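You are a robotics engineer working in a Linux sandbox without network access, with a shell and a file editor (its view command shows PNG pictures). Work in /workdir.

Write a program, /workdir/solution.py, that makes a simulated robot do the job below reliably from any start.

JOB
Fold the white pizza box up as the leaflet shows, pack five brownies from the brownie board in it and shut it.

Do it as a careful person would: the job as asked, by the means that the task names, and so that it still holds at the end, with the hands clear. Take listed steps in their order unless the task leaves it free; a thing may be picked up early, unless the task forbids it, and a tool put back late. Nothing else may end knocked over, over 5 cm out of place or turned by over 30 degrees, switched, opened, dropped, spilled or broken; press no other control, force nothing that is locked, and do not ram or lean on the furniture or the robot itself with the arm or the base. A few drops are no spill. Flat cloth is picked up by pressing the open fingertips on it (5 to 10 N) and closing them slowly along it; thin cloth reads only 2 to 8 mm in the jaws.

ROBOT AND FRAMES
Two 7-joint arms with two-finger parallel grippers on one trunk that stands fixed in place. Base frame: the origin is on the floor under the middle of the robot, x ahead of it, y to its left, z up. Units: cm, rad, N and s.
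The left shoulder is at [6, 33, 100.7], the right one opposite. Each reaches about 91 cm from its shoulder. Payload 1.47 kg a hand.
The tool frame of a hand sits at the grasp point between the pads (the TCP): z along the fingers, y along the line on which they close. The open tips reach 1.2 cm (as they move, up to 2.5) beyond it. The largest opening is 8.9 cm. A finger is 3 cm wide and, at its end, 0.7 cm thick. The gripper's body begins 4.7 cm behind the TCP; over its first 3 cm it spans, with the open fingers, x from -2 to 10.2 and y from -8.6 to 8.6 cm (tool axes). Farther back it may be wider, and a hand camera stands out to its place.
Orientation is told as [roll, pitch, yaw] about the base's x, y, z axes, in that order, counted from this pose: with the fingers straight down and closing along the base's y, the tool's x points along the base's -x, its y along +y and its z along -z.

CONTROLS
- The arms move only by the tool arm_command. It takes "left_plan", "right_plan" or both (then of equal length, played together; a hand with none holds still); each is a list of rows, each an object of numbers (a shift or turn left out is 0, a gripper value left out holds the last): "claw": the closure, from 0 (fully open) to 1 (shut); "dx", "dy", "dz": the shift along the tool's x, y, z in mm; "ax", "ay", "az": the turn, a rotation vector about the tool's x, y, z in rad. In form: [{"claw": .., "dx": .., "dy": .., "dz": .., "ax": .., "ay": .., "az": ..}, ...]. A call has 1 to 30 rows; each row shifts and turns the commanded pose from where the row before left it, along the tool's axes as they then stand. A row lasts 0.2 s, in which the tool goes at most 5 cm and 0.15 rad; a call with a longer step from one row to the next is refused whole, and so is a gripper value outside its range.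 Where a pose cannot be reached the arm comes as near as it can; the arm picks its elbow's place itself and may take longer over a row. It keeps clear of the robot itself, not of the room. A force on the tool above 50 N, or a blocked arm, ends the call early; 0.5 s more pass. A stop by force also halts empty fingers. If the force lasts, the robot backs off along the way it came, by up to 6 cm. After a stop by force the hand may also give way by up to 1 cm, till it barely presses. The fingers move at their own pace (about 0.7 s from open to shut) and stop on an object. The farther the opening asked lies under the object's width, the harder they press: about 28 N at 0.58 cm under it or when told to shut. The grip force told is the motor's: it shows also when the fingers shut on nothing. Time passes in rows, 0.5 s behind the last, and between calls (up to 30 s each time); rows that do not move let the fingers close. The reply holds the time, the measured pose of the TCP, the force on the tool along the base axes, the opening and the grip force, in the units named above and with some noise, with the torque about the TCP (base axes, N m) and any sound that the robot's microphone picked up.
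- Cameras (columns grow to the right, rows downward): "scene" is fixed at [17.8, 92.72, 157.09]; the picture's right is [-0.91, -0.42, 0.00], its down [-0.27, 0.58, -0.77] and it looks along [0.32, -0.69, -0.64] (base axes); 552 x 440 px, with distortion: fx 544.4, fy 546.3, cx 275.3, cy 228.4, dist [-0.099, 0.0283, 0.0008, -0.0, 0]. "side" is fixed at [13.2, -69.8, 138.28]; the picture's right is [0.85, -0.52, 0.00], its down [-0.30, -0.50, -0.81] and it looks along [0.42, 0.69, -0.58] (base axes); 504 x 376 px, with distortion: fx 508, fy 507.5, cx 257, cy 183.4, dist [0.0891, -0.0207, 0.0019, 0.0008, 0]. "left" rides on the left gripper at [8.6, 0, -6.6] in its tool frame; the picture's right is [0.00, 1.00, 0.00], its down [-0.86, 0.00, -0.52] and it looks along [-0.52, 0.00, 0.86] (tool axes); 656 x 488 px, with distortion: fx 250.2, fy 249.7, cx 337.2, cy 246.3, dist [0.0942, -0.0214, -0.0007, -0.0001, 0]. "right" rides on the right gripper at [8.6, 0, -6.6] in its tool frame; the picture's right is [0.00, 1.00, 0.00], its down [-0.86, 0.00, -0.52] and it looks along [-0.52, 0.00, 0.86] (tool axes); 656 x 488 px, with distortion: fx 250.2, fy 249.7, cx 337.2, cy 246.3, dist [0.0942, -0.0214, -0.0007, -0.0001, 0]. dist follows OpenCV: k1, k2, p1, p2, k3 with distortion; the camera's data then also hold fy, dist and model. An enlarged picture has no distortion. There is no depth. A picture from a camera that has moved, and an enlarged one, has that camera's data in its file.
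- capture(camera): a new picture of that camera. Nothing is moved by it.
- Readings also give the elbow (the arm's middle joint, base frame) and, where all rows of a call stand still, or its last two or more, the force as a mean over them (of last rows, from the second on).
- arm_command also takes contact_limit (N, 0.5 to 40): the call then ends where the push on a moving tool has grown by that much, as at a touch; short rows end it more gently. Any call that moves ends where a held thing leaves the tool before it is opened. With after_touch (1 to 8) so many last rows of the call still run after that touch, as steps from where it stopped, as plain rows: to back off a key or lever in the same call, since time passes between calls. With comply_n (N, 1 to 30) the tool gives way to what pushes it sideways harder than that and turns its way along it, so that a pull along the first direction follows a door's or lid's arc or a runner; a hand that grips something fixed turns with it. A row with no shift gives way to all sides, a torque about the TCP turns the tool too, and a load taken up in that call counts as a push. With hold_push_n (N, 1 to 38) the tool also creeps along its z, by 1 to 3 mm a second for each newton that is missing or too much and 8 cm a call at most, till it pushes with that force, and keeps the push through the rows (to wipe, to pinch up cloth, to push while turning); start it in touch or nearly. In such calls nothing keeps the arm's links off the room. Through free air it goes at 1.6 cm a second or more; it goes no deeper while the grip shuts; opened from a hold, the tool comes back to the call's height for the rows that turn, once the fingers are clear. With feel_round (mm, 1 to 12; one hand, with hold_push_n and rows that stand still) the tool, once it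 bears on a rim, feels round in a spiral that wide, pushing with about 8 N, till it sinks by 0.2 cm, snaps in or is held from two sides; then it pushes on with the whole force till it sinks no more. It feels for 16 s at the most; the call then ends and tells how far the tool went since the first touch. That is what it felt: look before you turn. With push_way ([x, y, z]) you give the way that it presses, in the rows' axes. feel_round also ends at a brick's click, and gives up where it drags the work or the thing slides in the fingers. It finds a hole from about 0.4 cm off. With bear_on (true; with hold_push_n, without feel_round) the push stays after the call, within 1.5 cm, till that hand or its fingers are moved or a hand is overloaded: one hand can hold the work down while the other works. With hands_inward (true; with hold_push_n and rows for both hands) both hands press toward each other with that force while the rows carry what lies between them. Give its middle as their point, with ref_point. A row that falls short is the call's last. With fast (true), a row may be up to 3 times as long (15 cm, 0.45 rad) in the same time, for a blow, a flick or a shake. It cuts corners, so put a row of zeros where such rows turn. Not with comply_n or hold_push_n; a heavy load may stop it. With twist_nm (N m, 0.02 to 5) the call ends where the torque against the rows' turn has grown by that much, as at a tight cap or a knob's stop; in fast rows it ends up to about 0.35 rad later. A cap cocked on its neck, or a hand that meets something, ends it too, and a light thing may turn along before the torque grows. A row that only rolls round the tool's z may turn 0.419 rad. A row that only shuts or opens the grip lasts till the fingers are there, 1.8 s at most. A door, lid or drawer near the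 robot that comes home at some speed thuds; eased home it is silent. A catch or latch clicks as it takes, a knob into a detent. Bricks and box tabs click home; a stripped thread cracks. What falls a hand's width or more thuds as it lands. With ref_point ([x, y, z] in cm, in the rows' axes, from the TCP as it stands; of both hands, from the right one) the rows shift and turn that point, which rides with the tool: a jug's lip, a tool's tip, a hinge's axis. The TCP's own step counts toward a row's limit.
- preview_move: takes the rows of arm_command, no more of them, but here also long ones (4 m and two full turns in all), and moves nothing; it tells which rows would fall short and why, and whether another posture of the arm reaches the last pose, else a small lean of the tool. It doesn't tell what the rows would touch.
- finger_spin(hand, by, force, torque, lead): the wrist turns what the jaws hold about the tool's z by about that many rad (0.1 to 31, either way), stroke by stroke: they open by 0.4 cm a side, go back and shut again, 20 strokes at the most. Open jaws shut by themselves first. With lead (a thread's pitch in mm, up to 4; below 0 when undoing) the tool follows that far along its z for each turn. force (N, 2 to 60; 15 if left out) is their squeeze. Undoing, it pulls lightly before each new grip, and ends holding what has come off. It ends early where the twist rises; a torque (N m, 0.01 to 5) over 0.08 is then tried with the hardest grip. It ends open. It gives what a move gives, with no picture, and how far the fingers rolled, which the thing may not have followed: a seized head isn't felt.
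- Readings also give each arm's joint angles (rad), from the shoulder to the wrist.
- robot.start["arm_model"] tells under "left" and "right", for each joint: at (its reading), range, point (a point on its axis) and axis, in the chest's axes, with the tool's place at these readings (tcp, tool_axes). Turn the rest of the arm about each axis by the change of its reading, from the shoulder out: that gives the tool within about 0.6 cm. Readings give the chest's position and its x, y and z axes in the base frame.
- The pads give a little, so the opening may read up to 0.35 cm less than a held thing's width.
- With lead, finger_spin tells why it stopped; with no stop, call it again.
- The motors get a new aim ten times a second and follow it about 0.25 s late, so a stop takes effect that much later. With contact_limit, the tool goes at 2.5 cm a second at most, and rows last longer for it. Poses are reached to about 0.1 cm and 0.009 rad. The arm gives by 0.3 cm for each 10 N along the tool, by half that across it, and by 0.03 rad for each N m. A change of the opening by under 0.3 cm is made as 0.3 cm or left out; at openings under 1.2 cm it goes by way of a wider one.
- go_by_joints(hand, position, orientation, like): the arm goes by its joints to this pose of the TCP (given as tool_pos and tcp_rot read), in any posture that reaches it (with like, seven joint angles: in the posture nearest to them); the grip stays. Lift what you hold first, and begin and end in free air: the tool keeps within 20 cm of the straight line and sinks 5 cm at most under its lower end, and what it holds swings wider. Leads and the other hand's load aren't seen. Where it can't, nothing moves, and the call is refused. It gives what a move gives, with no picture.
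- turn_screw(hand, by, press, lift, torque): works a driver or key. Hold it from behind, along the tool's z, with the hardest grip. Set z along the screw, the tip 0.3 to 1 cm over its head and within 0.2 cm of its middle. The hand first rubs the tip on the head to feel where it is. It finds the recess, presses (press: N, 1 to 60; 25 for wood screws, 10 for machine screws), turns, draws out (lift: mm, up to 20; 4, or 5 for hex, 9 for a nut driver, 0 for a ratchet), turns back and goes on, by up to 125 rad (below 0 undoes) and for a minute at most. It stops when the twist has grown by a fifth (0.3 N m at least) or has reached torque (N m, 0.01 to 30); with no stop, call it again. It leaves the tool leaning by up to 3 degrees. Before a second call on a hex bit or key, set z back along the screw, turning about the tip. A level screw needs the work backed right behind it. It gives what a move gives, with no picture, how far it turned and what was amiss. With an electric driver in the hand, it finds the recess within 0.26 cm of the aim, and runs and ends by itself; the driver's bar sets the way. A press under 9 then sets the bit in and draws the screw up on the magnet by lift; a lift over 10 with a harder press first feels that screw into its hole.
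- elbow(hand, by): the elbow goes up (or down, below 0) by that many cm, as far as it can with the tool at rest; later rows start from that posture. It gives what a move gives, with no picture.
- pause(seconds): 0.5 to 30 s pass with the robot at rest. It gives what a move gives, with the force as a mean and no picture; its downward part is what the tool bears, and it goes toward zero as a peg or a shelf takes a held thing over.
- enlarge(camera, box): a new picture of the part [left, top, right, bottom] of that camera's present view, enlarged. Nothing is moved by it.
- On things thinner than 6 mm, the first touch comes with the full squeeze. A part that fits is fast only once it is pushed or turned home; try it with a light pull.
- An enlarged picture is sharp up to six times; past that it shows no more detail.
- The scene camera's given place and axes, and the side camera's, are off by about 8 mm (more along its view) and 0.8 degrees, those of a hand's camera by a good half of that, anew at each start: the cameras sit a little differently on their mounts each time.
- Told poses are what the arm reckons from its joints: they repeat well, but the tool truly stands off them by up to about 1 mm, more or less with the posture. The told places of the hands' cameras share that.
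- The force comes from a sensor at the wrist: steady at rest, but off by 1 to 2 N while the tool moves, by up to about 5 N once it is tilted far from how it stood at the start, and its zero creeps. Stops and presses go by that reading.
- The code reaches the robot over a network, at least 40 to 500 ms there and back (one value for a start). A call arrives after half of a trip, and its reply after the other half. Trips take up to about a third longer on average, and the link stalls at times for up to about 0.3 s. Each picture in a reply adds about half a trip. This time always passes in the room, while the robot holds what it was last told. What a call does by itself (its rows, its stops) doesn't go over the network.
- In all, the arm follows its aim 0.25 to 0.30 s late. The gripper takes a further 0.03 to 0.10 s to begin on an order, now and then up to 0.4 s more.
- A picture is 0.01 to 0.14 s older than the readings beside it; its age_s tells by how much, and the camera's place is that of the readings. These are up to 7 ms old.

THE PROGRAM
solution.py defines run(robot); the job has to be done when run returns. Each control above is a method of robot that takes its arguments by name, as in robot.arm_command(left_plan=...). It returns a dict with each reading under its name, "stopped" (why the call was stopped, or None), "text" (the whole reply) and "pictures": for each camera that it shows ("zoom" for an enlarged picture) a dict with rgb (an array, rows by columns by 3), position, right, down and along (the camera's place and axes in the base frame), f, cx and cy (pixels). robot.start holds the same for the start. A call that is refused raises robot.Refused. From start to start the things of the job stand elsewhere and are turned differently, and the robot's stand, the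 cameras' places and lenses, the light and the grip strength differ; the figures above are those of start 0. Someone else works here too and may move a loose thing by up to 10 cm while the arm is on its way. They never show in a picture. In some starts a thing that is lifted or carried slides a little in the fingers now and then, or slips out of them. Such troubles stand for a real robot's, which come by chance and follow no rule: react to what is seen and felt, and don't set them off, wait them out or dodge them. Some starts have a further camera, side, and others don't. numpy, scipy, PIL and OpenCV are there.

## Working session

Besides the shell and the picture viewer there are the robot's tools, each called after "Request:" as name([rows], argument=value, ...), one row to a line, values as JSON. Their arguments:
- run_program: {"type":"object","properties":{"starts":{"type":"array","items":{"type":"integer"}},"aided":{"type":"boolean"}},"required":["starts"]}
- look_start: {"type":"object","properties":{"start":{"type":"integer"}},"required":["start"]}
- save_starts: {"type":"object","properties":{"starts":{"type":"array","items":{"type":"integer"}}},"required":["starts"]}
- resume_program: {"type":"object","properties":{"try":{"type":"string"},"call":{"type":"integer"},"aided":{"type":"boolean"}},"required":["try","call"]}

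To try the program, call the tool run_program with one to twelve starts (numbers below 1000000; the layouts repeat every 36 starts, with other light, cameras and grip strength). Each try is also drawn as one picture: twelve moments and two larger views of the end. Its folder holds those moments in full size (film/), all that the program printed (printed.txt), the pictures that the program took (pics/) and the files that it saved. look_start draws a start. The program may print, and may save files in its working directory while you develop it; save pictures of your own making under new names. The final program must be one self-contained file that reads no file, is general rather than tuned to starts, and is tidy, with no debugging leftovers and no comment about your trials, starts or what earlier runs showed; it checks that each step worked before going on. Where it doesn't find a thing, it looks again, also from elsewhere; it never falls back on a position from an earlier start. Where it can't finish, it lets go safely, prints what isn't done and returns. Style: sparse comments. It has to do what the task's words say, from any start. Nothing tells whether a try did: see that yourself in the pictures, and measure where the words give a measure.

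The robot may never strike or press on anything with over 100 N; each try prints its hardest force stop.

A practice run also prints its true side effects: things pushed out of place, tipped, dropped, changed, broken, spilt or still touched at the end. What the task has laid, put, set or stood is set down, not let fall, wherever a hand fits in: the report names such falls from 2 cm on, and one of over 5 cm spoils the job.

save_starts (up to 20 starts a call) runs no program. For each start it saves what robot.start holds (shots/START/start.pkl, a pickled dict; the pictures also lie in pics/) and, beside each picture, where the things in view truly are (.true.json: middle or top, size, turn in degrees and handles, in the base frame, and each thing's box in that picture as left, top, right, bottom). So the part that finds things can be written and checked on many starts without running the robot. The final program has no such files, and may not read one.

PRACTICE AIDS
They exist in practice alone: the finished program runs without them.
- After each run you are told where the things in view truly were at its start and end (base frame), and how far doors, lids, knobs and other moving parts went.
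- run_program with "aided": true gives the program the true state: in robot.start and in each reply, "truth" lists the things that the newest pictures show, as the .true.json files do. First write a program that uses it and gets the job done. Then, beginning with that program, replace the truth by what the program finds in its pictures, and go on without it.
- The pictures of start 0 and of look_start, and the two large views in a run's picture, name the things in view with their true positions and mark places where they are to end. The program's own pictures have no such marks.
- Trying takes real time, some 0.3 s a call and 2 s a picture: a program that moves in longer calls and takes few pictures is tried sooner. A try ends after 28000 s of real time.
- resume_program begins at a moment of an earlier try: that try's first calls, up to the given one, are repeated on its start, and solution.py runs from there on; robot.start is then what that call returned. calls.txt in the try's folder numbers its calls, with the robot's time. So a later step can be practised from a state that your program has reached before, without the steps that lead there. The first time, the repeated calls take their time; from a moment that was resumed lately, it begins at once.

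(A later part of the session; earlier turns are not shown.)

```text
truly, at the start (base frame, cm): white pizza box middle [54.9, 0.7, 74.1], turned -20.0 degrees; brownie middle [66.5, -21.5, 75.9], turned 116.0 degrees; white pizza box inside top [54.9, 0.8, 74.3], turned -20.0 degrees; brownie middle [58.5, -24.5, 75.9], turned 113.0 degrees; brownie middle [61.2, -31.4, 75.9], turned 107.0 degrees; brownie middle [69.1, -28.4, 75.9], turned 109.0 degrees; brownie middle [51.9, -31.0, 75.9], turned 111.0 degrees; white pizza box inner wall middle [48.8, -16.2, 74.1], turned to 0.0 degrees (shut 90.0, open 0.0); brownie board middle [59.8, -28.0, 74.5], turned 111.0 degrees; white pizza box wall top middle [49.7, -13.6, 74.1], turned to -0.0 degrees (shut 90.0, open 0.0); white pizza box left side middle [43.8, 4.6, 74.1], turned to 0.0 degrees (shut 90.0, open 0.0); white pizza box front wall middle [50.7, -10.9, 74.1], turned to -0.0 degrees (shut 90.0, open 0.0); white pizza box left front ear middle [39.7, -6.9, 74.1], turned to -0.0 degrees (shut 90.0, open 0.0); white pizza box left back ear middle [48.0, 16.1, 74.1], turned to 0.0 degrees (shut 90.0, open 0.0); white pizza box right front ear middle [61.7, -14.8, 74.1], turned to -0.0 degrees (shut 90.0, open 0.0); white pizza box back wall middle [59.0, 12.2, 74.1], turned to -0.0 degrees (shut 90.0, open 0.0)
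truly, at the end (base frame, cm): white pizza box middle [48.9, 0.9, 74.1], turned -1.0 degrees; brownie middle [53.9, 4.5, 75.2], turned 89.0 degrees; white pizza box inside top [48.9, 1.1, 74.3], turned -1.0 degrees; brownie middle [53.8, -2.3, 75.2], turned 89.0 degrees; brownie middle [48.7, 1.3, 75.2], turned 89.0 degrees; brownie middle [43.9, 4.7, 75.2], turned 89.0 degrees; brownie middle [43.8, -2.1, 75.2], turned 89.0 degrees; white pizza box wall top middle [48.8, -8.4, 79.3], turned to 82.1 degrees (shut 90.0, open 0.0); white pizza box front wall middle [48.8, -8.8, 76.7], turned to 89.5 degrees (shut 90.0, open 0.0); white pizza box inner wall middle [48.8, -8.0, 76.8], turned to 97.1 degrees (shut 90.0, open 0.0); white pizza box right front ear middle [55.0, -8.5, 76.7], turned to 89.6 degrees (shut 90.0, open 0.0); white pizza box lid flap middle [48.8, -7.6, 76.5], turned to 85.3 degrees (shut 90.0, open 0.0); white pizza box back wall middle [49.1, 10.7, 76.7], turned to 87.7 degrees (shut 90.0, open 0.0); white pizza box right back ear middle [55.4, 10.2, 76.7], turned to 89.5 degrees (shut 90.0, open 0.0); white pizza box left front ear middle [42.6, -8.3, 76.7], turned to 89.6 degrees (shut 90.0, open 0.0); white pizza box left back ear middle [42.8, 10.4, 76.7], turned to 89.7 degrees (shut 90.0, open 0.0)
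truly, parts that move: white pizza box inner wall turns from 90 (shut) to 0 (open) degrees: 0 at the start, -0.3 to 107.9 on the way, 97.1 at the end; white pizza box wall top turns from 90 (shut) to 0 (open) degrees: -0 at the start, -0 to 97 on the way, 82.1 at the end; white pizza box left side turns from 90 (shut) to 0 (open) degrees: 0 at the start, 0 to 142 on the way, 89.6 at the end; white pizza box front wall turns from 90 (shut) to 0 (open) degrees: -0 at the start, -0 to 90.7 on the way, 89.5 at the end; white pizza box left front ear turns from 90 (shut) to 0 (open) degrees: -0 at the start, -16.1 to 147.8 on the way, 89.6 at the end; white pizza box left back ear turns from 90 (shut) to 0 (open) degrees: 0 at the start, -16.1 to 157 on the way, 89.7 at the end; white pizza box right front ear turns from 90 (shut) to 0 (open) degrees: -0 at the start, -6.7 to 148.9 on the way, 89.6 at the end; white pizza box back wall turns from 90 (shut) to 0 (open) degrees: -0 at the start, -0.5 to 90.5 on the way, 87.7 at the end
The box is folded, holds five brownies and is shut.

start 239: the program ran to its end; ended at 646 s after 362 calls; force stops 0; side effects: none; picture: runs/112_start239/film.png
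truly, at the start (base frame, cm): white pizza box middle [58.2, 2.2, 74.1], turned 17.0 degrees; brownie middle [65.0, -25.0, 75.9], turned 115.0 degrees; white pizza box inside top [58.2, 2.3, 74.3], turned 17.0 degrees; brownie middle [58.6, -31.6, 75.9], turned 112.0 degrees; brownie middle [75.7, -28.7, 75.9], turned 110.0 degrees; brownie middle [67.8, -31.9, 75.9], turned 108.0 degrees; brownie middle [72.9, -21.8, 75.9], turned 117.0 degrees; white pizza box back wall middle [54.7, 13.9, 74.1], turned to -0.0 degrees (shut 90.0, open 0.0); white pizza box left back ear middle [43.5, 10.4, 74.1], turned to 0.0 degrees (shut 90.0, open 0.0); white pizza box left side middle [47.0, -1.2, 74.1], turned to 0.0 degrees (shut 90.0, open 0.0); white pizza box right back ear middle [65.9, 17.2, 74.1], turned to 0.0 degrees (shut 90.0, open 0.0); white pizza box lid middle [51.3, 25.1, 74.1], turned to -0.0 degrees (shut 90.0, open 0.0); white pizza box left lid wing middle [40.9, 22.3, 74.1], turned to 0.0 degrees (shut 90.0, open 0.0); white pizza box right side middle [69.4, 5.6, 74.1], turned to 0.0 degrees (shut 90.0, open 0.0); white pizza box right lid wing middle [61.4, 28.5, 74.1], turned to 0.0 degrees (shut 90.0, open 0.0); white pizza box front wall middle [61.8, -9.5, 74.1], turned to -0.0 degrees (shut 90.0, open 0.0)
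truly, at the end (base frame, cm): white pizza box middle [53.5, 1.0, 74.1], turned -1.0 degrees; brownie middle [58.8, 4.8, 75.2], turned 89.0 degrees; white pizza box inside top [53.5, 1.1, 74.3], turned -1.0 degrees; brownie middle [58.8, -2.0, 75.2], turned 89.0 degrees; brownie middle [53.7, 1.5, 75.2], turned 89.0 degrees; brownie middle [48.4, 5.0, 75.2], turned 89.0 degrees; brownie middle [48.6, -1.9, 75.2], turned 89.0 degrees; white pizza box wall top middle [53.4, -8.4, 79.3], turned to 81.8 degrees (shut 90.0, open 0.0); white pizza box front wall middle [53.4, -8.7, 76.7], turned to 89.5 degrees (shut 90.0, open 0.0); white pizza box right front ear middle [59.6, -8.5, 76.7], turned to 89.6 degrees (shut 90.0, open 0.0); white pizza box inner wall middle [53.4, -8.0, 76.8], turned to 97.3 degrees (shut 90.0, open 0.0); white pizza box lid flap middle [53.4, -7.6, 76.5], turned to 88.2 degrees (shut 90.0, open 0.0); white pizza box back wall middle [53.7, 10.6, 76.7], turned to 90.0 degrees (shut 90.0, open 0.0); white pizza box right back ear middle [60.0, 10.2, 76.7], turned to 89.6 degrees (shut 90.0, open 0.0); white pizza box left front ear middle [47.1, -8.3, 76.7], turned to 89.6 degrees (shut 90.0, open 0.0); white pizza box left back ear middle [47.3, 10.4, 76.7], turned to 89.6 degrees (shut 90.0, open 0.0)
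truly, parts that move: white pizza box back wall turns from 90 (shut) to 0 (open) degrees: -0 at the start, -0.6 to 90.5 on the way, 90 at the end; white pizza box left back ear turns from 90 (shut) to 0 (open) degrees: 0 at the start, -15 to 156.5 on the way, 89.6 at the end; white pizza box left side turns from 90 (shut) to 0 (open) degrees: 0 at the start, 0 to 141.8 on the way, 89.4 at the end; white pizza box right back ear turns from 90 (shut) to 0 (open) degrees: 0 at the start, -8.2 to 154.6 on the way, 89.6 at the end; white pizza box lid turns from 90 (shut) to 0 (open) degrees: -0 at the start, -1.3 to 92.1 on the way, 92.1 at the end; white pizza box left lid wing turns from 90 (shut) to 0 (open) degrees: 0 at the start, 0 to 161.6 on the way, 94 at the end; white pizza box right side turns from 90 (shut) to 0 (open) degrees: 0 at the start, 0 to 138.6 on the way, 89.4 at the end; white pizza box right lid wing turns from 90 (shut) to 0 (open) degrees: 0 at the start, 0 to 159.7 on the way, 92.9 at the end
The box is folded, holds five brownies and is shut.

start 240: the program ran to its end; ended at 727 s after 375 calls; force stops 0; side effects: none; picture: runs/112_start240/film.png
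truly, at the start (base frame, cm): white pizza box middle [52.1, 10.0, 74.1], turned 0.0 degrees; brownie middle [64.8, -31.1, 75.9], turned 97.0 degrees; white pizza box inside top [52.1, 10.2, 74.3], turned 0.0 degrees; brownie middle [63.6, -23.8, 75.9], turned 105.0 degrees; brownie middle [56.5, -32.5, 75.9], turned 96.0 degrees; brownie middle [47.5, -30.3, 75.9], turned 100.0 degrees; brownie middle [55.2, -25.2, 75.9], turned 102.0 degrees; brownie board middle [55.8, -28.8, 74.5], turned 100.0 degrees; white pizza box left front ear middle [40.5, -2.3, 74.1], turned to -0.0 degrees (shut 90.0, open 0.0); white pizza box left side middle [40.4, 9.9, 74.1], turned to 0.0 degrees (shut 90.0, open 0.0); white pizza box front wall middle [52.2, -2.2, 74.1], turned to -0.0 degrees (shut 90.0, open 0.0); white pizza box wall top middle [52.2, -5.1, 74.1], turned to -0.0 degrees (shut 90.0, open 0.0); white pizza box inner wall middle [52.2, -8.0, 74.1], turned to 0.0 degrees (shut 90.0, open 0.0); white pizza box left back ear middle [40.4, 22.1, 74.1], turned to 0.0 degrees (shut 90.0, open 0.0); white pizza box back wall middle [52.1, 22.2, 74.1], turned to -0.0 degrees (shut 90.0, open 0.0); white pizza box right front ear middle [63.9, -2.2, 74.1], turned to -0.0 degrees (shut 90.0, open 0.0)
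truly, at the end (base frame, cm): white pizza box middle [51.6, 1.0, 74.1], turned 0.0 degrees; brownie middle [56.4, 4.8, 75.2], turned 90.0 degrees; white pizza box inside top [51.6, 1.2, 74.3], turned 0.0 degrees; brownie middle [56.4, -2.0, 75.2], turned 91.0 degrees; brownie middle [51.3, 1.3, 75.2], turned 90.0 degrees; brownie middle [47.2, 4.6, 75.2], turned 90.0 degrees; brownie middle [46.3, -2.0, 75.2], turned 91.0 degrees; white pizza box wall top middle [51.6, -8.4, 79.3], turned to 82.1 degrees (shut 90.0, open 0.0); white pizza box front wall middle [51.6, -8.7, 76.7], turned to 89.5 degrees (shut 90.0, open 0.0); white pizza box inner wall middle [51.6, -8.0, 76.8], turned to 97.0 degrees (shut 90.0, open 0.0); white pizza box right front ear middle [57.9, -8.3, 76.7], turned to 89.6 degrees (shut 90.0, open 0.0); white pizza box lid flap middle [51.6, -7.6, 76.5], turned to 87.5 degrees (shut 90.0, open 0.0); white pizza box back wall middle [51.5, 10.7, 76.7], turned to 89.5 degrees (shut 90.0, open 0.0); white pizza box right back ear middle [57.8, 10.3, 76.7], turned to 90.3 degrees (shut 90.0, open 0.0); white pizza box left front ear middle [45.4, -8.4, 76.7], turned to 89.6 degrees (shut 90.0, open 0.0); white pizza box left back ear middle [45.2, 10.3, 76.7], turned to 89.6 degrees (shut 90.0, open 0.0)
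truly, parts that move: white pizza box left front ear turns from 90 (shut) to 0 (open) degrees: -0 at the start, -12.7 to 147.6 on the way, 89.6 at the end; white pizza box left side turns from 90 (shut) to 0 (open) degrees: 0 at the start, 0 to 140.7 on the way, 89.5 at the end; white pizza box front wall turns from 90 (shut) to 0 (open) degrees: -0 at the start, -0 to 90.7 on the way, 89.5 at the end; white pizza box wall top turns from 90 (shut) to 0 (open) degrees: -0 at the start, -0 to 96.8 on the way, 82.1 at the end; white pizza box inner wall turns from 90 (shut) to 0 (open) degrees: 0 at the start, -0.2 to 108.2 on the way, 97 at the end; white pizza box left back ear turns from 90 (shut) to 0 (open) degrees: 0 at the start, -12.7 to 156.2 on the way, 89.6 at the end; white pizza box back wall turns from 90 (shut) to 0 (open) degrees: -0 at the start, -0.7 to 90.5 on the way, 89.5 at the end; white pizza box right front ear turns from 90 (shut) to 0 (open) degrees: -0 at the start, -7.9 to 151.3 on the way, 89.6 at the end
The box is folded, holds five brownies and is shut.
```

```bash
cd /workdir && ./V 112 && cmp solution.py final_112.bak && cmp solution.py runs/112_start240/solution.py && echo "solution.py is the one that ran"; cat runs/112_*/printed.txt | sort | uniq -c
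```

```text
solution.py is the one that ran
     12 The box is folded, holds five brownies and is shut.
```

View /workdir/v/a.png

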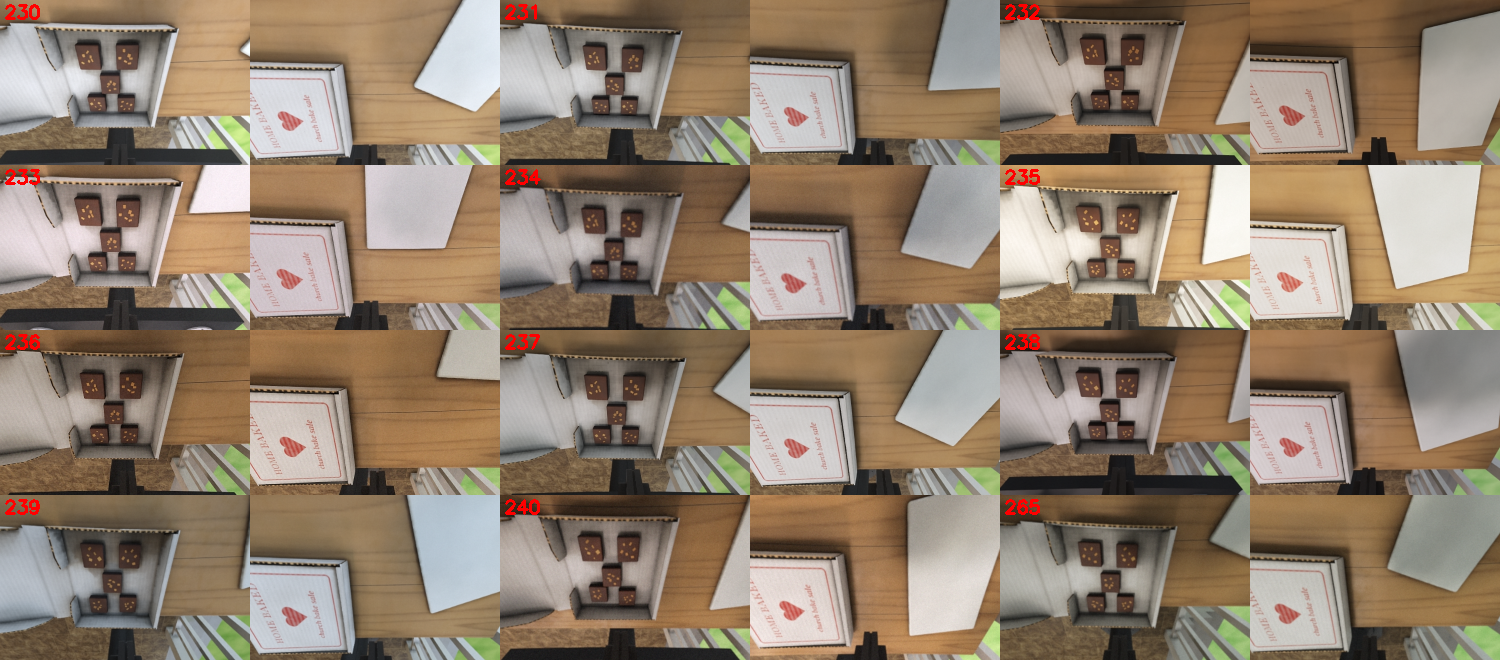

